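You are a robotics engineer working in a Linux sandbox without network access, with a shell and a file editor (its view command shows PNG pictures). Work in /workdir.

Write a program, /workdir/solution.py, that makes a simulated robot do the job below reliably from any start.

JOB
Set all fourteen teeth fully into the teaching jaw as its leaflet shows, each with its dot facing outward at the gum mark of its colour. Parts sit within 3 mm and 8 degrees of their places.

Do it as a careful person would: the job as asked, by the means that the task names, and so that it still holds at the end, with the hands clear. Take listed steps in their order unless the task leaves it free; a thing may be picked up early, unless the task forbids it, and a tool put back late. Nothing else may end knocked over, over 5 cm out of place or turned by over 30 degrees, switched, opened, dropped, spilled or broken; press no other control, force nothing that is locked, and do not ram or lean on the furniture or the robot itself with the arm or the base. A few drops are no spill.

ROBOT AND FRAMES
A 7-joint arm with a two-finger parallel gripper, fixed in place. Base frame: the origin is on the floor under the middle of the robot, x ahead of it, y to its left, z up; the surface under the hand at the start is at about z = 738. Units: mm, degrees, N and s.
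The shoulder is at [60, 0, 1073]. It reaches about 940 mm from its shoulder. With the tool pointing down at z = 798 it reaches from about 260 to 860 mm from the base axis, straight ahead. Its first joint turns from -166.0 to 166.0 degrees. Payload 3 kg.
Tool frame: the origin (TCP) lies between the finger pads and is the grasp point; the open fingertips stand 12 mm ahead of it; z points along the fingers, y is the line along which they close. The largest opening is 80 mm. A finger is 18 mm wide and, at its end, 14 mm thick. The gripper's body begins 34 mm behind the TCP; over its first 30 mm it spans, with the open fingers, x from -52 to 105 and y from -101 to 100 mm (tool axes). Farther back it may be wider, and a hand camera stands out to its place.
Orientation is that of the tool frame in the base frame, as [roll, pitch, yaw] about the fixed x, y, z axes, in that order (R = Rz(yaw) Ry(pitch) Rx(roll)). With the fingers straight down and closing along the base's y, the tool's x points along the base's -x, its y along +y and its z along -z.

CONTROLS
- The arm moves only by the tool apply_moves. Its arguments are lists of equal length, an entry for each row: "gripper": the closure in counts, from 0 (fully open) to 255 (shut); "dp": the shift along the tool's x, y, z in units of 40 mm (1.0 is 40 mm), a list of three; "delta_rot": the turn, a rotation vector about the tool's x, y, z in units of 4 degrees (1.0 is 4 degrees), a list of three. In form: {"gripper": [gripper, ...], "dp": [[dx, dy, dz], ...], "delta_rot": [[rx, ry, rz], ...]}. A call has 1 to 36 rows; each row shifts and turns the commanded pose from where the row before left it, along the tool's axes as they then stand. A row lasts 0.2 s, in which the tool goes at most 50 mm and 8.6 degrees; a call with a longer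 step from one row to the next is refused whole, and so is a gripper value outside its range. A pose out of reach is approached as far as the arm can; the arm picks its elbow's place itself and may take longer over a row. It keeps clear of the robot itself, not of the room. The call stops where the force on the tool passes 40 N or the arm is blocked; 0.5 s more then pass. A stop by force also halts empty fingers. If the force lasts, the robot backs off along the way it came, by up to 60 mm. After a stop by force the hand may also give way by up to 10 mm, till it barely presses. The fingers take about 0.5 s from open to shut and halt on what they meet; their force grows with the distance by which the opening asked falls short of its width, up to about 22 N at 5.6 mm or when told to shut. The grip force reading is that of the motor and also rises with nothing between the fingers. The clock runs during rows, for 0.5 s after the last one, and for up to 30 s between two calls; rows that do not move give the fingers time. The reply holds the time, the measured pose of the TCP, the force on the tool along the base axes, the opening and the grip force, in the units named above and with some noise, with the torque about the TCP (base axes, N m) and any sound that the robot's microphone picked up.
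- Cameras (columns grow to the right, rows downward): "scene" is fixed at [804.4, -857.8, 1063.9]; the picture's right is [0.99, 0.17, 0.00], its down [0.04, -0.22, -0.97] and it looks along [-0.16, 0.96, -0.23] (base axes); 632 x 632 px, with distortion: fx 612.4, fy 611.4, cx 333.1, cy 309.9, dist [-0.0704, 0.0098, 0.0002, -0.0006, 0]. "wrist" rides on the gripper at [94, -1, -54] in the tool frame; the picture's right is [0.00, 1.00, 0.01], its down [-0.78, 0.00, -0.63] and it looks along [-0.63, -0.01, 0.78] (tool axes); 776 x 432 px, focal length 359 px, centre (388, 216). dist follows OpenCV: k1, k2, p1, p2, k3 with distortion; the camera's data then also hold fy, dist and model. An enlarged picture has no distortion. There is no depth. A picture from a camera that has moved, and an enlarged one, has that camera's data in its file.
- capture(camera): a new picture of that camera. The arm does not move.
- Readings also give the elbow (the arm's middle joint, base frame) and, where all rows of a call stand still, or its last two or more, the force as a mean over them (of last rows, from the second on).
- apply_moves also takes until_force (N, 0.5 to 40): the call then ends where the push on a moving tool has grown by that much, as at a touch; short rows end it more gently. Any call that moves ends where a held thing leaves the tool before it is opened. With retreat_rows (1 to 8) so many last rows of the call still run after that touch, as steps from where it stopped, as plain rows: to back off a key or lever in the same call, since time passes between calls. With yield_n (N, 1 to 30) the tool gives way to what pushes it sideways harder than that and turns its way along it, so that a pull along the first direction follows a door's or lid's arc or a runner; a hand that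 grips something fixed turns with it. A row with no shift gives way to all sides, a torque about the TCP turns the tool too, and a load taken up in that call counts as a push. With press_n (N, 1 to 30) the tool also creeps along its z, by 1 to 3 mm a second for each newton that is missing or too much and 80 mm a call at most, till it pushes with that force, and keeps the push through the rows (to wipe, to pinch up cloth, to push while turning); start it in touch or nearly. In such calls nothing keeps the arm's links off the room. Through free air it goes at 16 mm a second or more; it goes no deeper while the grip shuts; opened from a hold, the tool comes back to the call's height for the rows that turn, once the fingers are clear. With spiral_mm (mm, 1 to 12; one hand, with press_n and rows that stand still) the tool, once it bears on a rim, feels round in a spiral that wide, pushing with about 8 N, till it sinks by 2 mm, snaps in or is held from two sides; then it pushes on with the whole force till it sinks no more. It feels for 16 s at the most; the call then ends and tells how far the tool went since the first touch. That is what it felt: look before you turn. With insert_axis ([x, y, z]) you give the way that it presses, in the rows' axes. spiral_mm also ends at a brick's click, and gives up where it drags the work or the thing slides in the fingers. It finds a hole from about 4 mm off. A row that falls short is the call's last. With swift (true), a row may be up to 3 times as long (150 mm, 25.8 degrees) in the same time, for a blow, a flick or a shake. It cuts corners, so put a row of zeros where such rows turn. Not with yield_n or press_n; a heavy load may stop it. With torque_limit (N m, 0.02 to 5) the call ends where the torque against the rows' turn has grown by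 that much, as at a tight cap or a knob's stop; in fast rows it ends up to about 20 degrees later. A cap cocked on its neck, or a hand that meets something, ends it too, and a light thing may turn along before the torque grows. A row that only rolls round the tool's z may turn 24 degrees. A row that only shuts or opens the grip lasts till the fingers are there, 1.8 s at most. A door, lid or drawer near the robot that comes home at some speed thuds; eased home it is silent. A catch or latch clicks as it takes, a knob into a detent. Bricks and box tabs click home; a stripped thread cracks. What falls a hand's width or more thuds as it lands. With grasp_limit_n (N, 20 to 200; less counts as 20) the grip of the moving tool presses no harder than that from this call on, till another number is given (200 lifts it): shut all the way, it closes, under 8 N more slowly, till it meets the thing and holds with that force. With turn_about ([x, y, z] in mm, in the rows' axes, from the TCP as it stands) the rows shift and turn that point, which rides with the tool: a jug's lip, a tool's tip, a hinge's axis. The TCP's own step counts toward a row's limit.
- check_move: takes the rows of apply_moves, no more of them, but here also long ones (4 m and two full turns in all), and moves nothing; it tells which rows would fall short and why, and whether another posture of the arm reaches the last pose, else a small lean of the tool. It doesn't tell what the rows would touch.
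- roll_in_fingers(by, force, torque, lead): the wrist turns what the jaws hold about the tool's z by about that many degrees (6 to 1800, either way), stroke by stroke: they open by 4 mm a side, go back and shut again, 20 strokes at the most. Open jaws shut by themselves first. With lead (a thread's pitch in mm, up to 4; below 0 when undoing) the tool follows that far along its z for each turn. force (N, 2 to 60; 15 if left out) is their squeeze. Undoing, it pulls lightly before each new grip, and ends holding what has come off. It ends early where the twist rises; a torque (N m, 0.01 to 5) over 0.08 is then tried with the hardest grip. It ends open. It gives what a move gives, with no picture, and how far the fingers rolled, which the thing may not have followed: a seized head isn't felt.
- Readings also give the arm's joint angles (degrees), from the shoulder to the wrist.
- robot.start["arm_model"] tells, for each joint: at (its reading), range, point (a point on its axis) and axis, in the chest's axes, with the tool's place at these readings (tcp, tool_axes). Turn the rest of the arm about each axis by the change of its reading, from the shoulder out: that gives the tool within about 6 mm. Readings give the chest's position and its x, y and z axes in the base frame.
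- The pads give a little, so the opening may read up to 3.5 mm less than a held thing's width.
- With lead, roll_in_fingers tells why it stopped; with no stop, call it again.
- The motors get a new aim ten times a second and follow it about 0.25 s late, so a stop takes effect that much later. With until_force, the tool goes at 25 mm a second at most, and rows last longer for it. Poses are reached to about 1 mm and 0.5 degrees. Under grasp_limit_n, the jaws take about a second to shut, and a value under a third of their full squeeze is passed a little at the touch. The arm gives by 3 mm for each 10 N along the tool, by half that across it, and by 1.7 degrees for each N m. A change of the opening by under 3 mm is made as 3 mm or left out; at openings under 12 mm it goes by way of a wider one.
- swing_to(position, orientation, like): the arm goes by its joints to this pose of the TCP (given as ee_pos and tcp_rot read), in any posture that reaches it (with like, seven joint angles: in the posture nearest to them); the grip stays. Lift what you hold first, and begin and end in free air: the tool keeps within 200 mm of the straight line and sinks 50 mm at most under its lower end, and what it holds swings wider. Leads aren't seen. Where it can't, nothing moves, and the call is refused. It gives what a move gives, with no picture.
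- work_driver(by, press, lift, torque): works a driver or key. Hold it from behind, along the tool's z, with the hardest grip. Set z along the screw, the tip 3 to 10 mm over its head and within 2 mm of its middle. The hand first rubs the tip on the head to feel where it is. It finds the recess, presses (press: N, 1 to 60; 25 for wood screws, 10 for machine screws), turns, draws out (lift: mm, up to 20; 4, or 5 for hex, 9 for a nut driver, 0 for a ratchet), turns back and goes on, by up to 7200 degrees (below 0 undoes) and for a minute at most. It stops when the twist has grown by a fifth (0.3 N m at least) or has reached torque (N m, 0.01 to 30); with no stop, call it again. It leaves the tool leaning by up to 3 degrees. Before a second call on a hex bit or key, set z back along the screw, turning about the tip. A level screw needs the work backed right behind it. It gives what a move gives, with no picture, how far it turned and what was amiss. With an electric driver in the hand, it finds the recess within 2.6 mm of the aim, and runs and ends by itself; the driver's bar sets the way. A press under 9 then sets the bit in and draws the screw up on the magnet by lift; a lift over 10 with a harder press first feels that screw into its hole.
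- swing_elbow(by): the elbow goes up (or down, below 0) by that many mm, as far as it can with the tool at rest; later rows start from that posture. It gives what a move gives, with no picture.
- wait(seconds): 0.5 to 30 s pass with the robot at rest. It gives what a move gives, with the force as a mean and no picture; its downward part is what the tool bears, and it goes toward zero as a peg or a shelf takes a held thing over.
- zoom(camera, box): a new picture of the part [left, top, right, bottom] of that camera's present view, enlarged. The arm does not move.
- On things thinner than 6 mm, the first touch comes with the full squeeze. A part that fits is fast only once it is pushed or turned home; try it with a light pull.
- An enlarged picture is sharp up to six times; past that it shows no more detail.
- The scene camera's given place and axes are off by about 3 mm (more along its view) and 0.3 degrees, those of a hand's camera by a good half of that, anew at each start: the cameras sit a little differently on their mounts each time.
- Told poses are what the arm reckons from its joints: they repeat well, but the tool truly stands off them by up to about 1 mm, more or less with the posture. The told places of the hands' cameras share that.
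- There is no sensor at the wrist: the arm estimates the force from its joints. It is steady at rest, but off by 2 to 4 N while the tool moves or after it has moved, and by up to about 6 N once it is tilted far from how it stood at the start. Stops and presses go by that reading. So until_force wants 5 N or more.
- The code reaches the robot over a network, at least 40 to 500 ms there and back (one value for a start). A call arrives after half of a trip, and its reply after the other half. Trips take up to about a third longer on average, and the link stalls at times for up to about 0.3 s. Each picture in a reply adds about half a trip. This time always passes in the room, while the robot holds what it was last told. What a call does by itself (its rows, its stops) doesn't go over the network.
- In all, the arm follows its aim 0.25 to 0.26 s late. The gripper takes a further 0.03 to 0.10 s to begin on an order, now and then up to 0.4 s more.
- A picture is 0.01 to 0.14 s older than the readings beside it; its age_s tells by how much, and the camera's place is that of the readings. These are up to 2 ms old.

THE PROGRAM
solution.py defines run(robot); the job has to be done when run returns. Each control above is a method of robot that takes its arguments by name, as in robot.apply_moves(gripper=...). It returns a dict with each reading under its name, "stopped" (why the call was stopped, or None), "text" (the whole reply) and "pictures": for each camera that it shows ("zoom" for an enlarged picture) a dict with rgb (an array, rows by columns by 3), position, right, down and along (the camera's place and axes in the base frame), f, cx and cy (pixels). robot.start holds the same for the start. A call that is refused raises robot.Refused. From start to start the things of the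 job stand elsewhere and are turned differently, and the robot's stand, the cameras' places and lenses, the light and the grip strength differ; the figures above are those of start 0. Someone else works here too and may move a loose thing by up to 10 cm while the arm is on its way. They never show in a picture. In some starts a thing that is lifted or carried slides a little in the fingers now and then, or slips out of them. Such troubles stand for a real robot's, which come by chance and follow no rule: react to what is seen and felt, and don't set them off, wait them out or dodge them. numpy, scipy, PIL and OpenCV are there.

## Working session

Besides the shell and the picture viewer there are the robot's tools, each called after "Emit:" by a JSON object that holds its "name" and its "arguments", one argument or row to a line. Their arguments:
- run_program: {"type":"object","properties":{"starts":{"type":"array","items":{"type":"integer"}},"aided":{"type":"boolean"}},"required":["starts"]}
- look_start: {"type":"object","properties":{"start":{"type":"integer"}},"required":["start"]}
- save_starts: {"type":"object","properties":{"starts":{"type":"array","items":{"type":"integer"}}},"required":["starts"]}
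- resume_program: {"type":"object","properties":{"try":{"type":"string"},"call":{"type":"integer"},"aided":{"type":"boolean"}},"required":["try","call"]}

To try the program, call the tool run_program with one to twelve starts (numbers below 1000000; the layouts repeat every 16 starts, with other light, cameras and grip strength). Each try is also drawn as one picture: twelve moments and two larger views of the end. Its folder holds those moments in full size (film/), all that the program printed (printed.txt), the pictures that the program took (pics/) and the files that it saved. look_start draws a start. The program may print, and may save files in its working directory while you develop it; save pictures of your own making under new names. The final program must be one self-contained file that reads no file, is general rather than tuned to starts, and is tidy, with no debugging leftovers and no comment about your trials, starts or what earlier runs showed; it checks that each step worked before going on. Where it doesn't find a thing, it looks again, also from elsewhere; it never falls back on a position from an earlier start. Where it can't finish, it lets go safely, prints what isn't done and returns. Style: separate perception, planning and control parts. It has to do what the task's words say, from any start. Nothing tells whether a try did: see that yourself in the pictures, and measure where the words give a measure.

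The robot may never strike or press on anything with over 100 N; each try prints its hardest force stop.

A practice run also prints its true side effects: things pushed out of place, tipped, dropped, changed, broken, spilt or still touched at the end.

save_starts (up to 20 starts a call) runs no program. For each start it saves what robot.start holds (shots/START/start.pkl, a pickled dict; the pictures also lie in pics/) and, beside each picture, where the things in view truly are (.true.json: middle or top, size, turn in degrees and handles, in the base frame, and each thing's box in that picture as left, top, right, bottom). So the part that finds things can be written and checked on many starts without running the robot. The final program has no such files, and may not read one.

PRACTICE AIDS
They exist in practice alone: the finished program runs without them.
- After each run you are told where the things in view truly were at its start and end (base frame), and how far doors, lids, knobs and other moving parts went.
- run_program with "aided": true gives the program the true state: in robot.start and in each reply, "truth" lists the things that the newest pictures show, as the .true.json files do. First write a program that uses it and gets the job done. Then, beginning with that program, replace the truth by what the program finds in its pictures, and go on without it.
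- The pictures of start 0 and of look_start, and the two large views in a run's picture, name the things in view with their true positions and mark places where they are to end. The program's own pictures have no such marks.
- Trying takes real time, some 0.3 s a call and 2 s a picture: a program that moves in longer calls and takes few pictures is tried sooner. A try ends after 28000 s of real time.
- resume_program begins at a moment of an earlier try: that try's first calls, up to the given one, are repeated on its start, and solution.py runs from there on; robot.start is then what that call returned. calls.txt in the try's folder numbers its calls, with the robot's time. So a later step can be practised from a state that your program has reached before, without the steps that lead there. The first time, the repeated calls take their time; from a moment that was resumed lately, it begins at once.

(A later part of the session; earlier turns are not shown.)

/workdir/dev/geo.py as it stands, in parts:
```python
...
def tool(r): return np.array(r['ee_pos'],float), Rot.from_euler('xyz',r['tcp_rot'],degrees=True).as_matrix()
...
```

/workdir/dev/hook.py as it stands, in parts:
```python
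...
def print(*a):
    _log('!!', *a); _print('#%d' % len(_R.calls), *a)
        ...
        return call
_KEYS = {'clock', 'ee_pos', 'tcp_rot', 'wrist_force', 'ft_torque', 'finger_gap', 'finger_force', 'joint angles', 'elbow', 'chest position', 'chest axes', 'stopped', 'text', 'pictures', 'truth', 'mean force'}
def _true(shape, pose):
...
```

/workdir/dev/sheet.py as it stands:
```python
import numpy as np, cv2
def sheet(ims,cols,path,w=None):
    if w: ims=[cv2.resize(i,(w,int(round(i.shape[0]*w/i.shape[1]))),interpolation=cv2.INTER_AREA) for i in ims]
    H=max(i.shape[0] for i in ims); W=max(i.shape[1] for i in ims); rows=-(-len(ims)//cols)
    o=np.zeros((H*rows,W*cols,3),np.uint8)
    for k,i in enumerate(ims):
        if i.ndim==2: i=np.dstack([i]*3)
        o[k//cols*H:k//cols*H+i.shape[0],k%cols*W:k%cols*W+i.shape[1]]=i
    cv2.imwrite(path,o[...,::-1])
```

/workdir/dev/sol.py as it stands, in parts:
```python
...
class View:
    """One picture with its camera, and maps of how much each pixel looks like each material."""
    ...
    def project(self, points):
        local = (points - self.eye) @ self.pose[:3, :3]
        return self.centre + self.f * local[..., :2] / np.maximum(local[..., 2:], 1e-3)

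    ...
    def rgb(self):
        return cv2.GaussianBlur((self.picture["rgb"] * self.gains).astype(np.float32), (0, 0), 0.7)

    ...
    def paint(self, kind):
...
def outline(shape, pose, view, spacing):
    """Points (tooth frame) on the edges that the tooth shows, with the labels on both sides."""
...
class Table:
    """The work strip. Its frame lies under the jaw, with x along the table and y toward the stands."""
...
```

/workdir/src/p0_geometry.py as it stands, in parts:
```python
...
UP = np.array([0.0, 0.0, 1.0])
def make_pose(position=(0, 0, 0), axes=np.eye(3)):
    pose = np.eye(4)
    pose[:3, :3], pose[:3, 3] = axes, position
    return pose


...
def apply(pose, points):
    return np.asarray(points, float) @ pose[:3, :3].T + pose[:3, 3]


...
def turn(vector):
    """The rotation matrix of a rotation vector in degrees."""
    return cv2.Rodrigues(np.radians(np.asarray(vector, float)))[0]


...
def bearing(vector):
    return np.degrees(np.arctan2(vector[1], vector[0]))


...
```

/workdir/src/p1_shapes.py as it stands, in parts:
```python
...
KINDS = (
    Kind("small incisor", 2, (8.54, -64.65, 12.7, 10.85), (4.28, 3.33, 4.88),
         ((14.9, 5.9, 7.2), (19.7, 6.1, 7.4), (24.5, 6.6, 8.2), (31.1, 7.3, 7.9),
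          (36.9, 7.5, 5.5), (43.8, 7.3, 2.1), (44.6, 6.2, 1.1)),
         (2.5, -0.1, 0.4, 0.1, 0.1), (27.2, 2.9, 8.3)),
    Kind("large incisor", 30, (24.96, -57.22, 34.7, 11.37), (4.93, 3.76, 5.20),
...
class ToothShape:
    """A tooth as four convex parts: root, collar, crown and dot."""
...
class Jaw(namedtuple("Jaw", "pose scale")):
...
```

```bash
cd /workdir && head -150 runs/009_start4/log.txt | cut -c1-190
```

```text
#1 apply_moves {} stopped: None [433.6 246.5 1042.9] F [0.3 -0.5 1.2] gap 79.9 {"joints allow a turn about the tool's z of": [120.0, -260.0]}
#3 white_gains [0.96 1.04 1.01]
#4 apply_moves {} stopped: None [580.1 122.9 1037.5] F [0.3 1.6 1.2] gap 79.9 {"joints allow a turn about the tool's z of": [150.0, -170.0]}
#6 apply_moves {} stopped: None [731.3 -24.4 1037.9] F [0.1 0.2 1.4] gap 79.9 {"joints allow a turn about the tool's z of": [190.0, -160.0]}
#8 apply_moves {} stopped: None [336.0 359.2 1039.2] F [0.7 -0.3 1.4] gap 79.9 {"joints allow a turn about the tool's z of": [110.0, -220.0]}
#10 apply_moves {} stopped: None [185.7 505.6 1039.2] F [0.2 0.9 0.5] gap 79.9 {"joints allow a turn about the tool's z of": [90.0, -230.0]}
#11 calibrate n3 jaw [525.9 315.2 784.7] yaw -32.1 s1.1133 table 750.2 corr [1.4 -0.5 -0.3] [-0.03 -0.08 -0.06] rms 0.12 true [526.0, 317.0] [748.0, 783.0] -32.0
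#13 apply_moves {} stopped: None [482.6 351.9 880.9] F [0.6 2.2 1.3] gap 79.9 {"joints allow a turn about the tool's z of": [10.0, -330.0]}
#16 apply_moves {} stopped: None [547.8 286.1 889.5] F [-0.5 0.7 -0.1] gap 79.9 {"joints allow a turn about the tool's z of": [70.0, -310.0]}
#19 apply_moves {} stopped: None [515.5 296.3 894.0] F [0.6 1.4 1.2] gap 79.9 {"joints allow a turn about the tool's z of": [140.0, -230.0]}
#22 apply_moves {} stopped: None [504.0 345.0 889.2] F [-0.8 0.1 1.7] gap 79.9 {"joints allow a turn about the tool's z of": [180.0, -160.0]}
#25 apply_moves {} stopped: None [570.4 279.3 880.1] F [1.6 1.7 -0.6] gap 79.9 {"joints allow a turn about the tool's z of": [250.0, -130.0]}
#26 calibrate n9 jaw [525.1 316.5 782.7] yaw -32.0 s1.1122 table 748.2 corr [2.6 -1.2 1.8] [0.04 -0.05 -0.10] rms 0.16 true [526.0, 317.0] [748.0, 783.0] -32.0
#28 apply_moves {} stopped: None [138.4 601.7 916.3] F [-0.2 0.4 0.6] gap 79.9 {"joints allow a turn about the tool's z of": [20.0, -340.0]}
#29 apply_moves {} stopped: None [139.3 603.1 916.4] F [1.0 0.1 2.3] gap 79.9 {"joints allow a turn about the tool's z of": [20.0, -350.0]}
#32 apply_moves {} stopped: None [268.9 477.8 916.6] F [-1.0 0.5 1.4] gap 79.9 {"joints allow a turn about the tool's z of": [30.0, -330.0]}
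#35 apply_moves {} stopped: None [399.4 353.4 917.0] F [0.3 0.0 -0.1] gap 79.9 {"joints allow a turn about the tool's z of": [50.0, -270.0]}
#38 apply_moves {} stopped: None [527.6 228.0 916.2] F [0.2 -0.5 0.6] gap 79.9 {"joints allow a turn about the tool's z of": [80.0, -260.0]}
#41 apply_moves {} stopped: None [658.6 103.3 916.2] F [1.4 1.5 0.6] gap 79.9 {"joints allow a turn about the tool's z of": [120.0, -270.0]}
#44 apply_moves {} stopped: None [825.5 -57.8 916.1] F [0.0 0.1 0.6] gap 79.9 {"joints allow a turn about the tool's z of": [250.0, -100.0]}
#47 apply_moves {} stopped: None [696.0 66.9 916.4] F [-0.2 0.9 1.6] gap 79.9 {"joints allow a turn about the tool's z of": [250.0, -130.0]}
#50 apply_moves {} stopped: None [564.8 191.1 916.4] F [0.9 0.9 0.7] gap 79.9 {"joints allow a turn about the tool's z of": [210.0, -160.0]}
#53 apply_moves {} stopped: None [436.4 316.2 916.3] F [0.9 1.2 1.2] gap 79.9 {"joints allow a turn about the tool's z of": [190.0, -140.0]}
#56 apply_moves {} stopped: None [306.2 440.4 916.2] F [0.2 0.2 1.9] gap 79.9 {"joints allow a turn about the tool's z of": [160.0, -200.0]}
#57 find_teeth small incisor [199 590 773] t0 s1.08 c0.54 d+0.0 | [234 555 779] t0 s0.91 c0.42 d+0.0
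#57 find_teeth large incisor [224 514 779] t0 s1.31 c0.60 d+1.0 | [661 109 779] t0 s0.97 c0.39 d+0.7
#57 find_teeth canine [437 498 781] t0 s1.16 c0.52 d+1.0 | [631 132 781] t0 s1.07 c0.46 d+1.0
#57 find_teeth small premolar [239 422 772] t0 s1.46 c0.64 d+0.6 | [591 105 772] t0 s1.33 c0.56 d+1.0
#57 find_teeth large premolar [325 361 771] t0 s1.37 c0.61 d+1.0 | [712 254 770] t0 s1.13 c0.41 d+1.0 | [679 1 771] t23 s0.58 c0.43 d-0.3 | [167 526 773] t19 s0.29 c0.15 d+0.0
#57 find_teeth large molar [686 -2 770] t0 s1.50 c0.73 d+1.0 | [172 525 770] t0 s1.30 c0.60 d+1.0
#57 find_teeth small molar [760 15 775] t0 s0.99 c0.37 d+1.0 | [398 520 775] t0 s0.82 c0.28 d+0.8 | [738 356 801] t60 s0.71 c0.43 d+0.0 | [684 399 767] t51 s0.38 c0.31 d+0.0
#59 apply_moves {} stopped: None [253.0 622.3 872.8] F [1.9 0.3 1.4] gap 79.9 {"joints allow a turn about the tool's z of": [330.0, -60.0]}
#60 locate n1 s1.72 c0.83 d+1.0 lead 0.42 [234.8 555.1 779.5] t0 y164 ERR[-0.2 0.1 0.5] t0 y-1
#62 apply_moves {} stopped: None [209.4 635.1 873.1] F [2.1 -1.2 0.8] gap 79.9 {"joints allow a turn about the tool's z of": [70.0, -320.0]}
#63 apply_moves {} stopped: None [205.6 635.9 872.7] F [0.3 1.3 -0.2] gap 79.9 {"joints allow a turn about the tool's z of": [50.0, -340.0]}
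#64 locate n2 s1.51 c0.74 d+1.0 lead 0.38 [234.8 554.9 779.1] t0 y165 ERR[-0.2 -0.1 0.1] t0 y-0
#65 _plan small incisor h28 phi0 pitch+0 w16.7 open+14 -> [649 226] tilt0 toolpitch+0
#66 apply_moves {} stopped: None [234.8 554.5 831.3] F [0.0 0.8 1.6] gap 79.9 {"joints allow a turn about the tool's z of": [160.0, -240.0]}
#68 apply_moves {} stopped: None [234.8 554.5 831.2] F [0.0 0.8 1.5] gap 30.9 {"joints allow a turn about the tool's z of": [160.0, -240.0]}
#69 apply_moves {'until_force': 12} stopped: None [235.1 554.4 787.5] F [0.9 1.3 0.1] gap 30.9 {"joints allow a turn about the tool's z of": [160.0, -240.0]}
#69 slide True err [0.2 -0.3 -0.3] F [0.9 1.3 0.1]
#70 apply_moves {} stopped: None [235.1 554.4 787.5] F [0.7 1.5 0.2] gap 16.7 {"joints allow a turn about the tool's z of": [160.0, -240.0]}
#71 apply_moves {} stopped: None [649.1 226.6 796.3] F [0.8 -0.3 0.9] gap 16.7 {"joints allow a turn about the tool's z of": [160.0, -230.0]}
#72 fit_held s1.30 c0.74 d+0.0 foot[0.2 0.3 0.2] mid[0.2 0.1 0.2] rot[-0.4 -0.0 -0.0] gap 16.7 [649.1 226.7 787.3] t1 y120 ERR[0.1 -0.3 0.3] t0 y+1
#73 apply_moves {'until_force': 12} stopped: None [648.5 226.1 787.2] F [-0.3 1.2 2.0] gap 16.7 {"joints allow a turn about the tool's z of": [160.0, -230.0]}
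#73 slide True err [0.0 0.6 -0.0] F [-0.3 1.2 2.0]
#74 apply_moves {'until_force': 8} stopped: None [648.8 224.9 781.2] F [0.4 1.9 2.9] gap 16.7 {"joints allow a turn about the tool's z of": [160.0, -230.0]}
#74 slide True err [0.3 -0.6 -0.0] F [0.4 1.9 2.9]
#75 apply_moves {} stopped: None [648.5 224.9 781.0] F [0.0 2.0 1.8] gap 30.6 {"joints allow a turn about the tool's z of": [160.0, -230.0]}
#76 apply_moves {} stopped: None [648.4 224.9 828.8] F [1.3 -0.1 0.3] gap 30.6 {"joints allow a turn about the tool's z of": [160.0, -230.0]}
#78 apply_moves {} stopped: None [709.3 260.4 865.7] F [-0.3 -0.5 1.3] gap 79.9 {"joints allow a turn about the tool's z of": [330.0, -40.0]}
#79 locate n1 s1.86 c0.86 d+1.0 lead 0.38 [649.1 225.0 773.1] t0 y118 ERR[0.1 0.0 0.1] t0 y-1
#81 apply_moves {} stopped: None [636.8 288.4 866.4] F [-0.1 -0.9 0.6] gap 79.9 {"joints allow a turn about the tool's z of": [80.0, -310.0]}
#82 apply_moves {} stopped: None [627.5 290.6 866.2] F [1.4 0.8 2.0] gap 79.9 {"joints allow a turn about the tool's z of": [50.0, -340.0]}
#83 locate n2 s1.77 c0.86 d+1.0 lead 0.36 [648.5 224.7 772.5] t0 y119 ERR[-0.5 -0.3 -0.5] t0 y-0
#84 _plan small incisor h28 phi90 pitch+0 w18.2 open+14 -> 1 tilt0 toolpitch-0
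#85 apply_moves {} stopped: None [648.2 225.3 824.5] F [-0.5 0.9 0.0] gap 79.9 {"joints allow a turn about the tool's z of": [70.0, -320.0]}
#87 apply_moves {} stopped: None [648.2 225.4 824.5] F [-0.4 0.7 0.3] gap 32.6 {"joints allow a turn about the tool's z of": [70.0, -320.0]}
#88 apply_moves {'until_force': 12} stopped: None [648.3 224.7 781.5] F [1.2 0.2 1.6] gap 32.6 {"joints allow a turn about the tool's z of": [70.0, -320.0]}
#88 slide True err [-0.3 -0.0 -0.1] F [1.2 0.2 1.6]
#89 apply_moves {} stopped: None [648.3 224.7 781.5] F [1.2 0.1 1.3] gap 17.0 {"joints allow a turn about the tool's z of": [70.0, -320.0]}
#90 apply_moves {} stopped: None [495.2 250.3 859.3] F [-0.1 1.2 0.3] gap 17.0 {"joints allow a turn about the tool's z of": [290.0, -120.0]}
#91 fit_held s1.84 c0.90 d+0.0 foot[-0.1 0.2 -0.1] mid[-0.1 0.2 -0.1] rot[0.0 -0.1 -0.0] gap 17.0 [494.9 250.2 850.4] t0 y-20 ERR[-1.1 0.2 0.4] t0 y+1
#92 jaw_in [-0.31 -0.13 0.00]
#93 apply_moves {} stopped: None [495.2 250.9 854.5] F [1.9 0.8 1.9] gap 17.0 {"joints allow a turn about the tool's z of": [290.0, -120.0]}
#94 apply_moves {'until_force': 10} stopped: None [495.3 251.0 819.8] F [1.2 1.2 2.1] gap 17.0 {"joints allow a turn about the tool's z of": [290.0, -120.0]}
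#94 slide True err [0.3 0.1 0.2] F [1.2 1.2 2.1]
#95 apply_moves {'until_force': 14} stopped: None [495.7 250.8 800.2] F [0.6 3.8 2.5] gap 17.0 {"joints allow a turn about the tool's z of": [290.0, -120.0]}
#95 slide True err [0.7 -0.1 0.3] F [0.6 3.8 2.5]
#96 apply_moves {} stopped: None [495.8 250.6 799.4] F [0.9 2.2 2.1] gap 23.8 {"joints allow a turn about the tool's z of": [290.0, -120.0]}
#97 apply_moves {} stopped: None [495.5 250.7 847.8] F [-0.2 0.9 0.7] gap 23.8 {"joints allow a turn about the tool's z of": [290.0, -120.0]}
#98 fit_seated s1.45 c0.80 d+0.0 foot[0.0 -0.1 -1.6] mid[0.0 0.0 -1.6] rot[-0.2 -0.1 -0.1] [494.8 250.8 790.8] t0 y-19 ERR[-1.2 -0.2 -1.2] t0 y+2
#100 apply_moves {} stopped: None [199.3 659.8 866.2] F [0.8 0.8 1.2] gap 79.9 {"joints allow a turn about the tool's z of": [340.0, -40.0]}
#101 locate n1 s1.84 c0.85 d+1.0 lead 0.38 [198.7 590.8 773.1] t0 y179 ERR[-0.3 0.8 0.1] t0 y-0
#103 apply_moves {} stopped: None [154.2 661.8 867.1] F [1.4 -0.7 2.5] gap 79.9 {"joints allow a turn about the tool's z of": [80.0, -300.0]}
#104 apply_moves {} stopped: None [151.6 662.4 866.0] F [1.6 0.4 1.5] gap 79.9 {"joints allow a turn about the tool's z of": [60.0, -330.0]}
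#105 locate n2 s1.74 c0.83 d+1.0 lead 0.40 [198.8 590.2 772.6] t0 y179 ERR[-0.2 0.2 -0.4] t0 y+0
#106 _plan small incisor h28 phi90 pitch+6 w18.2 open+14 -> -1 tilt0 toolpitch+6
#107 apply_moves {} stopped: None [198.4 589.9 825.6] F [1.1 0.9 1.6] gap 79.9 {"joints allow a turn about the tool's z of": [250.0, -150.0]}
#109 apply_moves {} stopped: None [198.4 589.9 825.6] F [1.0 1.1 1.6] gap 32.0 {"joints allow a turn about the tool's z of": [250.0, -150.0]}
#110 apply_moves {'until_force': 12} stopped: None [198.6 590.1 781.5] F [-0.4 -0.3 1.8] gap 32.0 {"joints allow a turn about the tool's z of": [250.0, -150.0]}
#110 slide True err [0.0 0.1 -0.0] F [-0.4 -0.3 1.8]
#111 apply_moves {} stopped: None [198.6 590.1 781.5] F [-0.6 -0.3 1.9] gap 17.0 {"joints allow a turn about the tool's z of": [250.0, -150.0]}
#112 apply_moves {} stopped: None [398.1 356.6 854.6] F [1.1 1.1 -0.4] gap 17.0 {"joints allow a turn about the tool's z of": [140.0, -270.0]}
#113 apply_moves {} stopped: None [478.4 260.1 859.4] F [0.3 0.5 1.0] gap 17.0 {"joints allow a turn about the tool's z of": [60.0, -320.0]}
#114 fit_held s1.68 c0.85 d+0.0 foot[0.1 0.2 0.2] mid[0.1 -0.0 0.2] rot[-0.6 0.0 0.0] gap 17.0 [478.0 260.4 850.2] t1 y-45 ERR[0.0 -0.6 0.2] t0 y+4
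#115 jaw_in [-0.24 0.13 -0.03]
#116 apply_moves {} stopped: None [479.7 259.3 855.0] F [1.9 0.9 0.6] gap 17.0 {"joints allow a turn about the tool's z of": [60.0, -320.0]}
#117 apply_moves {'until_force': 10} stopped: None [479.3 260.5 819.7] F [-0.3 0.4 1.0] gap 17.0 {"joints allow a turn about the tool's z of": [90.0, -320.0]}
#117 slide True err [-0.3 0.2 -0.2] F [-0.3 0.4 1.0]
#118 apply_moves {'until_force': 14} stopped: None [479.7 260.4 800.8] F [2.9 -0.2 1.2] gap 17.0 {"joints allow a turn about the tool's z of": [90.0, -320.0]}
#118 slide True err [0.1 0.1 0.6] F [2.9 -0.2 1.2]
#119 apply_moves {} stopped: None [479.4 260.5 800.6] F [2.6 -0.5 0.2] gap 23.8 {"joints allow a turn about the tool's z of": [90.0, -320.0]}
#120 apply_moves {} stopped: None [479.0 260.7 848.6] F [1.0 0.6 0.3] gap 23.8 {"joints allow a turn about the tool's z of": [60.0, -320.0]}
#121 fit_seated s1.34 c0.67 d+0.0 foot[-0.0 0.1 -1.2] mid[-0.0 -0.0 -1.2] rot[0.3 0.0 -0.9] [479.2 260.5 791.2] t0 y-46 ERR[-0.8 -0.5 -0.8] t0 y+3
#123 apply_moves {} stopped: None [591.6 115.7 872.8] F [1.0 1.0 1.1] gap 79.9 {"joints allow a turn about the tool's z of": [140.0, -260.0]}
#124 locate n1 s1.72 c0.83 d+1.0 lead 0.39 [661.1 108.7 778.9] t0 y-94 ERR[-0.9 -0.3 -0.1] t0 y-1
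#126 apply_moves {} stopped: None [622.1 51.8 873.1] F [0.4 0.6 -0.1] gap 79.9 {"joints allow a turn about the tool's z of": [210.0, -190.0]}
#127 locate n2 s1.60 c0.79 d+1.0 lead 0.38 [661.3 108.8 778.8] t0 y-93 ERR[-0.7 -0.2 -0.2] t0 y+0
#128 _plan large incisor h28 phi90 pitch+0 w19.6 open+14 -> 1 tilt0 toolpitch+0
#129 apply_moves {} stopped: None [660.2 104.1 831.4] F [-0.7 0.4 0.4] gap 79.9 {"joints allow a turn about the tool's z of": [230.0, -160.0]}
#131 apply_moves {} stopped: None [660.2 104.1 831.5] F [-0.6 0.4 0.5] gap 33.7 {"joints allow a turn about the tool's z of": [230.0, -160.0]}
#132 apply_moves {'until_force': 12} stopped: None [661.9 104.4 787.0] F [1.4 -1.0 1.6] gap 33.7 {"joints allow a turn about the tool's z of": [230.0, -170.0]}
#132 slide True err [0.7 -0.4 -0.4] F [1.4 -1.0 1.6]
#133 apply_moves {} stopped: None [661.9 104.4 787.1] F [0.9 -0.8 1.6] gap 18.0 {"joints allow a turn about the tool's z of": [230.0, -170.0]}
#134 apply_moves {} stopped: None [519.2 248.7 858.6] F [1.0 -0.5 1.2] gap 18.0 {"joints allow a turn about the tool's z of": [310.0, -90.0]}
#135 fit_held s1.76 c0.87 d+0.0 foot[-0.4 1.1 -0.4] mid[-0.3 0.5 -0.4] rot[-1.3 -0.2 0.0] gap 18.0 [514.5 248.0 850.7] t1 y2 ERR[-0.5 -0.0 -0.3] t2 y+0
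#136 jaw_in [-0.28 -0.18 0.00]
#137 apply_moves {} stopped: None [519.0 249.0 854.6] F [0.3 0.7 1.4] gap 18.0 {"joints allow a turn about the tool's z of": [310.0, -90.0]}
#138 apply_moves {'until_force': 10} stopped: None [518.9 248.1 818.6] F [2.2 0.8 1.0] gap 18.0 {"joints allow a turn about the tool's z of": [310.0, -90.0]}
#138 slide True err [-0.4 -0.5 -0.5] F [2.2 0.8 1.0]
#139 apply_moves {'until_force': 14} stopped: None [519.4 248.4 800.1] F [2.3 -0.9 3.0] gap 18.0 {"joints allow a turn about the tool's z of": [320.0, -100.0]}
#139 slide True err [0.1 -0.2 0.8] F [2.3 -0.9 3.0]
#140 apply_moves {} stopped: None [519.4 248.3 800.1] F [1.9 -0.8 1.8] gap 25.2 {"joints allow a turn about the tool's z of": [320.0, -100.0]}
#141 apply_moves {} stopped: None [518.9 248.6 847.5] F [1.3 0.2 -0.3] gap 25.2 {"joints allow a turn about the tool's z of": [310.0, -90.0]}
#142 fit_seated s1.39 c0.78 d+0.0 foot[-0.0 -0.1 -1.0] mid[0.0 -0.0 -1.0] rot[-0.1 0.1 0.1] [514.6 248.0 791.9] t0 y3 ERR[-1.4 0.0 -0.1] t0 y+1
#144 apply_moves {} stopped: None [290.4 496.4 872.9] F [1.3 1.1 1.6] gap 79.9 {"joints allow a turn about the tool's z of": [220.0, -150.0]}
#145 locate n1 s1.01 c0.63 d+0.0 lead 0.07 [202.9 518.6 763.5] t47 y-116 ERR[-21.1 4.6 -15.5] t0 y+166
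#147 apply_moves {} stopped: None [225.6 452.1 857.6] F [2.3 1.3 2.0] gap 79.9 {"joints allow a turn about the tool's z of": [160.0, -210.0]}
#148 locate n2 s1.63 c0.80 d+1.0 lead 0.35 [223.7 514.1 779.2] t0 y78 ERR[-0.3 0.1 0.2] t0 y+0
#149 _plan large incisor h31 phi90 pitch+6 w19.6 open+14 -> -1 tilt0 toolpitch+6
#150 apply_moves {} stopped: None [223.9 514.3 830.9] F [0.5 0.7 2.2] gap 79.9 {"joints allow a turn about the tool's z of": [150.0, -240.0]}
#152 apply_moves {} stopped: None [223.9 514.3 831.0] F [0.3 0.8 2.2] gap 34.0 {"joints allow a turn about the tool's z of": [150.0, -240.0]}
#153 apply_moves {'until_force': 12} stopped: None [223.7 514.0 791.7] F [0.4 -0.2 2.4] gap 34.0 {"joints allow a turn about the tool's z of": [160.0, -240.0]}
#153 slide True err [-0.1 -0.4 0.5] F [0.4 -0.2 2.4]
#154 apply_moves {} stopped: None [223.7 513.9 791.7] F [0.6 -0.4 2.6] gap 17.7 {"joints allow a turn about the tool's z of": [160.0, -240.0]}
#155 apply_moves {} stopped: None [468.2 278.6 863.7] F [0.8 1.7 0.7] gap 17.7 {"joints allow a turn about the tool's z of": [60.0, -350.0]}
#156 fit_held s1.72 c0.87 d+0.0 foot[-0.3 -0.5 -0.3] mid[-0.2 -0.2 -0.3] rot[0.6 -0.1 0.0] gap 17.7 [468.3 278.2 851.4] t0 y-66 ERR[-0.7 0.2 -0.6] t0 y-0
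#157 jaw_in [-0.22 0.11 -0.02]
#158 apply_moves {} stopped: None [467.9 276.9 858.8] F [0.6 0.0 0.3] gap 17.7 {"joints allow a turn about the tool's z of": [40.0, -350.0]}
#159 apply_moves {'until_force': 10} stopped: None [468.3 277.6 823.6] F [0.9 1.4 1.7] gap 17.7 {"joints allow a turn about the tool's z of": [60.0, -350.0]}
#159 slide True err [0.4 0.1 0.2] F [0.9 1.4 1.7]
#160 apply_moves {'until_force': 14} stopped: None [467.7 277.5 804.2] F [-0.6 -0.4 3.9] gap 17.7 {"joints allow a turn about the tool's z of": [70.0, -350.0]}
#160 slide True err [-0.2 0.0 0.5] F [-0.6 -0.4 3.9]
#161 apply_moves {} stopped: None [467.8 277.6 803.0] F [-0.1 -0.3 1.0] gap 24.8 {"joints allow a turn about the tool's z of": [70.0, -350.0]}
#162 apply_moves {} stopped: None [467.2 277.7 851.5] F [0.6 2.2 1.5] gap 24.8 {"joints allow a turn about the tool's z of": [40.0, -350.0]}
#163 fit_seated s1.31 c0.65 d+0.0 foot[0.0 -0.1 -1.2] mid[0.0 -0.0 -1.2] rot[-0.1 -0.1 -0.4] [468.0 277.1 791.7] t0 y-67 ERR[0.0 -0.9 -0.3] t0 y-1
#165 apply_moves {} stopped: None [697.5 111.9 875.0] F [-0.2 0.6 0.5] gap 79.9 {"joints allow a turn about the tool's z of": [300.0, -80.0]}
#166 apply_moves {} stopped: None [698.5 113.4 875.3] F [0.5 1.6 1.6] gap 79.9 {"joints allow a turn about the tool's z of": [300.0, -80.0]}
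#167 locate n1 s1.70 c0.82 d+1.0 lead 0.38 [629.8 132.8 780.1] t0 y79 ERR[-1.2 -0.2 -0.9] t0 y+0
#169 apply_moves {} stopped: None [654.1 214.6 873.3] F [1.7 1.3 1.0] gap 79.9 {"joints allow a turn about the tool's z of": [330.0, -60.0]}
#170 locate n2 s1.70 c0.82 d+1.0 lead 0.35 [630.9 132.5 781.1] t0 y79 ERR[-0.1 -0.5 0.1] t0 y+0
#171 _plan canine h28 phi90 pitch+0 w23.6 open+14 -> 1 tilt0 toolpitch+0
#172 apply_moves {} stopped: None [630.8 132.7 835.0] F [1.0 0.4 1.9] gap 79.9 {"joints allow a turn about the tool's z of": [220.0, -180.0]}
#174 apply_moves {} stopped: None [630.8 132.7 835.0] F [0.9 0.7 2.0] gap 38.1 {"joints allow a turn about the tool's z of": [220.0, -180.0]}
#175 apply_moves {'until_force': 12} stopped: None [631.3 132.6 787.8] F [-0.7 0.0 1.2] gap 38.1 {"joints allow a turn about the tool's z of": [220.0, -180.0]}
#175 slide True err [0.4 0.0 0.1] F [-0.7 0.0 1.2]
#176 apply_moves {} stopped: None [631.3 132.6 787.9] F [-0.5 0.1 1.3] gap 22.1 {"joints allow a turn about the tool's z of": [220.0, -180.0]}
#177 apply_moves {} stopped: None [537.1 252.7 859.3] F [2.0 1.1 0.5] gap 22.1 {"joints allow a turn about the tool's z of": [150.0, -260.0]}
#178 fit_held s1.69 c0.87 d+0.0 foot[-0.1 0.4 0.0] mid[-0.0 -0.0 0.0] rot[-1.0 -0.2 0.1] gap 22.1 [537.0 252.7 852.6] t1 y19 ERR[0.0 -0.3 -0.4] t1 y-0
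```

```bash
cd /workdir && sed -i "s/'truth', 'mean force'}/'truth', 'mean force', \"joints allow a turn about the tool's z of\"}/" dev/hook.py && grep -v "apply_moves" runs/009_start4/log.txt | awk -F'[# ]' '$2>178' | grep -E "fit_held|fit_seated|!!" | cut -c1-150 | head -22; grep -v "apply_moves {}" runs/009_start4/log.txt | awk -F'[# ]' '$2>362 && $2<396' | grep -v "find_teeth.* $" | cut -c1-200
```

```text
#185 fit_seated s1.54 c0.80 d+0.0 foot[0.0 0.0 -1.7] mid[-0.0 -0.0 -1.7] rot[0.0 -0.1 -0.1] [537.1 252.5 793.3] t0 y18 ERR[0.1 0.5 -0.7] t0 y-1
#199 fit_held s1.72 c0.89 d+0.0 foot[0.1 -0.1 0.1] mid[0.0 0.2 0.1] rot[0.6 0.0 -0.0] gap 22.1 [463.1 298.5 852.0] t1 y-82 ERR[-0.9 -0.5 -1.0] t1 y+3
#206 fit_seated s1.35 c0.75 d+0.0 foot[0.1 -0.0 -1.6] mid[0.0 0.0 -1.6] rot[-0.0 -0.1 0.2] [462.2 299.3 793.4] t0 y-82 ERR[-0.8 0.3 -0.6] t0 y+4
#220 fit_held s1.55 c0.83 d+0.0 foot[-0.2 0.3 -0.0] mid[-0.1 0.2 -0.0] rot[-0.3 -0.2 0.0] gap 22.8 [557.7 262.1 849.1] t0 y29 ERR[-1.3 0.1 -0.9] t0 y+
#227 fit_seated s0.93 c0.49 d+0.0 foot[-0.0 0.0 -1.6] mid[0.0 -0.0 -1.6] rot[0.1 0.1 0.2] [558.2 262.0 789.9] t0 y29 ERR[-0.8 -0.0 -1.1] t0 y+1
#242 fit_held s1.45 c0.82 d+0.0 foot[0.2 0.5 0.3] mid[0.2 0.4 0.3] rot[-0.1 -0.0 -0.0] gap 22.8 [462.0 323.7 847.8] t0 y-93 ERR[-1.0 -0.3 -0.2] t0 y+1
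#249 fit_seated s1.40 c0.79 d+0.0 foot[-0.0 -0.1 -0.8] mid[0.0 0.0 -0.8] rot[-0.4 0.1 -0.3] [461.5 322.8 790.8] t0 y-94 ERR[-0.5 -0.2 -0.2] t0 y+0
#263 fit_held s1.71 c0.88 d+0.0 foot[-0.3 -0.1 -0.2] mid[-0.2 0.1 -0.2] rot[0.4 -0.2 -0.0] gap 25.2 [578.7 274.1 850.8] t0 y37 ERR[-0.3 0.1 -0.2] t0 y
#270 fit_seated s0.79 c0.41 d+0.0 foot[0.0 0.2 -1.6] mid[-0.0 -0.1 -1.6] rot[0.6 -0.0 0.1] [579.2 275.6 789.2] t1 y37 ERR[-0.8 -0.4 -0.8] t0 y+0
#284 fit_held s1.68 c0.87 d+0.0 foot[0.1 0.3 0.1] mid[0.1 0.4 0.1] rot[0.1 0.1 -0.0] gap 25.2 [464.0 345.9 849.1] t0 y-101 ERR[-1.0 -0.1 -0.9] t0 y+1
#291 fit_seated s1.51 c0.82 d+0.0 foot[-0.0 -0.2 -1.2] mid[0.0 0.1 -1.2] rot[-0.7 0.0 -0.4] [465.1 347.6 789.6] t1 y-102 ERR[-0.9 -0.4 -0.4] t0 y+0
#307 fit_held s1.42 c0.82 d+0.0 foot[-0.2 0.4 -0.2] mid[-0.2 0.4 -0.2] rot[0.0 0.0 0.0] gap 30.9 [473.6 378.3 848.1] t0 y-109 ERR[-0.4 -0.7 0.1] t0 y+
#314 fit_seated s1.37 c0.85 d+0.0 foot[-0.0 -0.2 -1.3] mid[0.0 0.1 -1.3] rot[-0.8 0.1 -0.9] [473.1 377.9 788.6] t1 y-110 ERR[-0.9 -0.1 -0.4] t0 y+0
#328 fit_held s1.40 c0.81 d+0.0 foot[-0.2 0.4 -0.1] mid[-0.1 0.0 -0.1] rot[-1.0 -0.1 0.1] gap 30.9 [604.0 296.7 848.3] t1 y44 ERR[-1.0 -0.3 0.3] t0 y+
#335 fit_seated s1.37 c0.85 d+0.0 foot[-0.0 0.3 -1.3] mid[-0.0 -0.1 -1.3] rot[1.0 0.0 0.2] [603.5 296.3 788.6] t1 y45 ERR[-0.5 0.3 -0.4] t0 y-0
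#351 fit_held s1.20 c0.70 d+0.0 foot[0.0 -0.1 0.1] mid[0.1 -0.1 0.1] rot[0.2 -0.1 -0.0] gap 29.2 [626.8 322.3 847.5] t0 y52 ERR[-0.2 0.3 -0.5] t0 y+1
#358 fit_seated s1.63 c0.87 d+0.0 foot[-0.0 -0.2 -1.2] mid[0.0 0.1 -1.2] rot[-0.7 -0.0 -0.4] [627.3 323.1 787.9] t1 y51 ERR[-0.7 0.1 -0.1] t0 y+0
#372 fit_held s1.26 c0.71 d+0.0 foot[-2.1 0.0 3.6] mid[-3.6 0.5 3.7] rot[1.4 3.8 0.9] gap 29.2 [486.8 414.1 843.1] t4 y-117 ERR[0.8 4.1 -4.9] t2 y-1
#380 fit_seated s-0.60 c-0.64 d+0.0 foot[-0.0 -0.0 9.5] mid[0.0 0.0 9.5] rot[-0.0 0.0 -0.0] [486.8 411.1 798.6] t0 y-116 ERR[-65.2 -103.9 34.6] t82 y+
!! small molar: the tooth is not home
!! small molar: the tooth is not where it was
!! small molar: the tooth is not where it was
#364 locate n2 s1.00 c0.43 d+1.0 lead 0.24 [760.4 14.1 774.9] t0 y-165 ERR[-0.6 0.1 -1.1] t0 y+1
#365 _plan small molar h28 phi90 pitch+0 w30.9 open+14 -> -1 tilt0 toolpitch-0
#369 apply_moves {'until_force': 12} stopped: None [760.4 14.3 788.0] F [1.2 -1.1 1.2] gap 44.9 {"joints allow a turn about the tool's z of": [160.0, -220.0]}
#369 slide True err [-0.0 0.2 0.5] F [1.2 -1.1 1.2]
#372 fit_held s1.26 c0.71 d+0.0 foot[-2.1 0.0 3.6] mid[-3.6 0.5 3.7] rot[1.4 3.8 0.9] gap 29.2 [486.8 414.1 843.1] t4 y-117 ERR[0.8 4.1 -4.9] t2 y-1
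#373 jaw_in [-0.15 -0.34 0.00]
#375 apply_moves {'until_force': 10} stopped: None [486.0 406.4 823.3] F [1.0 1.5 0.9] gap 29.2 {"joints allow a turn about the tool's z of": [180.0, -220.0]}
#375 slide True err [0.4 -0.1 -0.4] F [1.0 1.5 0.9]
#376 apply_moves {'until_force': 14} stopped: stopped in row 9: the force on the tool changed by as much as was asked; the commanded pose now lies on the row's line, as far along as the tool got [485.
#376 slide False err [0.3 0.6 12.4] F [1.5 -0.1 2.3]
#377 apply_moves {'press_n': 15, 'yield_n': 3} stopped: None [486.7 408.4 816.3] F [0.7 0.4 14.8] gap 29.2 {"joints allow a turn about the tool's z of": [180.0, -220.0]}
#380 fit_seated s-0.60 c-0.64 d+0.0 foot[-0.0 -0.0 9.5] mid[0.0 0.0 9.5] rot[-0.0 0.0 -0.0] [486.8 411.1 798.6] t0 y-116 ERR[-65.2 -103.9 34.6] t82 y+30
#391 find_teeth large premolar [582 460 791] t56 s0.76 c0.65 d+0.0
#394 locate nothing
```

```bash
cd /workdir && export OMP_NUM_THREADS=1 && cat > dev/rec.py <<'E'
"""Rec('009_start4'): recorded run; .view(n) is the View of call number n (1-based)."""
import sys,pickle,re,glob; sys.path.insert(0,'/workdir/dev')
import numpy as np, cv2, sol
from sheet import sheet
np.set_printoptions(precision=1,suppress=True,linewidth=170)
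def toolpose(r): return sol.make_pose(r['ee_pos'],sol.Rotation.from_euler('xyz',r['tcp_rot'],degrees=True).as_matrix())
def nums(t): return np.array(t.split(),float)
class Rec:
    def __init__(s,name):
        s.dir=sorted(glob.glob('/workdir/runs/*'+name))[-1]; s.start,s.calls=pickle.load(open(s.dir+'/calls.pkl','rb')); s.log=open(s.dir+'/log.txt').read()
        m=re.findall(r'calibrate n\d+ jaw \[(.*?)\] yaw (\S+) s(\S+) table \S+ corr \[(.*?)\] \[(.*?)\]',s.log)
        s.corr=np.eye(4); s.gains=np.ones(3)
        if m: m=m[-1]; s.jaw=sol.Jaw(sol.make_pose(nums(m[0]),sol.turn(sol.UP*float(m[1]))),float(m[2])); s.corr=sol.make_pose(nums(m[3]),sol.turn(nums(m[4])))
        m=re.findall(r'white_gains \[(.*?)\]',s.log)
        if m: s.gains=nums(m[-1])
        s.pics=[i+1 for i,c in enumerate(s.calls) if c[0]=='zoom']
    def reading(s,n): return next(c[2] for c in s.calls[:n][::-1] if isinstance(c[2],dict) and 'ee_pos' in c[2])
    def view(s,n):
        p=dict(s.calls[n-1][2]['pictures']['zoom']); p['rgb']=cv2.imdecode(p['rgb'],1); r=s.reading(n)
        return sol.View(p,s.corr,s.gains,toolpose(r),r['finger_gap'])
    def truth(s,n,name=''): return [t for t in s.calls[n-1][2].get('truth',[]) if name in t['name']]
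    def table(s): return sol.Table([s.view(n) for n in s.pics[:1]+s.pics[2:6]],s.jaw)
def img(v): return v.rgb.clip(0,255).astype(np.uint8)
def draw(im,v,shape,pose,col=(0,255,0)):
    l=sol.outline(shape,pose,v,0.5)
    for p in v.project(sol.apply(pose,l.points)): cv2.circle(im,(int(p[0]*8),int(p[1]*8)),6,col,-1,cv2.LINE_AA,3)
    return im
def mask(im,m,col=(255,0,255)):
    im[cv2.morphologyEx(m,cv2.MORPH_GRADIENT,np.ones((2,2)))>0]=col; return im
if __name__=='__main__':
    r=Rec(sys.argv[1]); ns=[int(a) for a in sys.argv[2:]]; c=min(len(ns),2 if len(ns)<=4 else 3)
    sheet([img(r.view(min(p for p in r.pics if p>=n))) for n in ns],c,'/workdir/pics/a.png',min(776,1200//c))
E
cat > dev/t.py <<'E'
from rec import *; from sol import *
r=Rec('009_start4'); v=r.view(372); sh=ToothShape(KINDS[6],r.jaw.scale); t=r.truth(372,'small molar'); print(t, v.tool[:3,3], bearing(v.tool[:3,0]))
t=t[-1]; p=make_pose(np.array(t['centre'])-sh.middle,turn(UP*t['yaw']))
im=mask(draw(img(v),v,sh,p),v.fingers)
sheet([im,(255*np.dstack([v.paint(KINDS[6]),v.ivory,0*v.ivory])).astype(np.uint8),img(r.view(373)),img(r.view(380)),img(r.view(391)),img(r.view(364))],3,'pics/a.png',450)
E
python dev/t.py
```

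```text
[{'name': 'small molar tooth', 'centre': [628.0, 323.0, 788.0], 'size': [32.0, 31.0, 43.0], 'yaw': 51.0, 'tilt': 0, 'foot_top_z': [767.0, 810.0]}, {'name': 'small molar tooth', 'centre': [486.0, 410.0, 848.0], 'size': [32.0, 31.0, 43.0], 'yaw': -116.0, 'tilt': 2, 'foot_top_z': [825.0, 870.0]}] [485.6 410.6 859.8] -115.59999999999998
```

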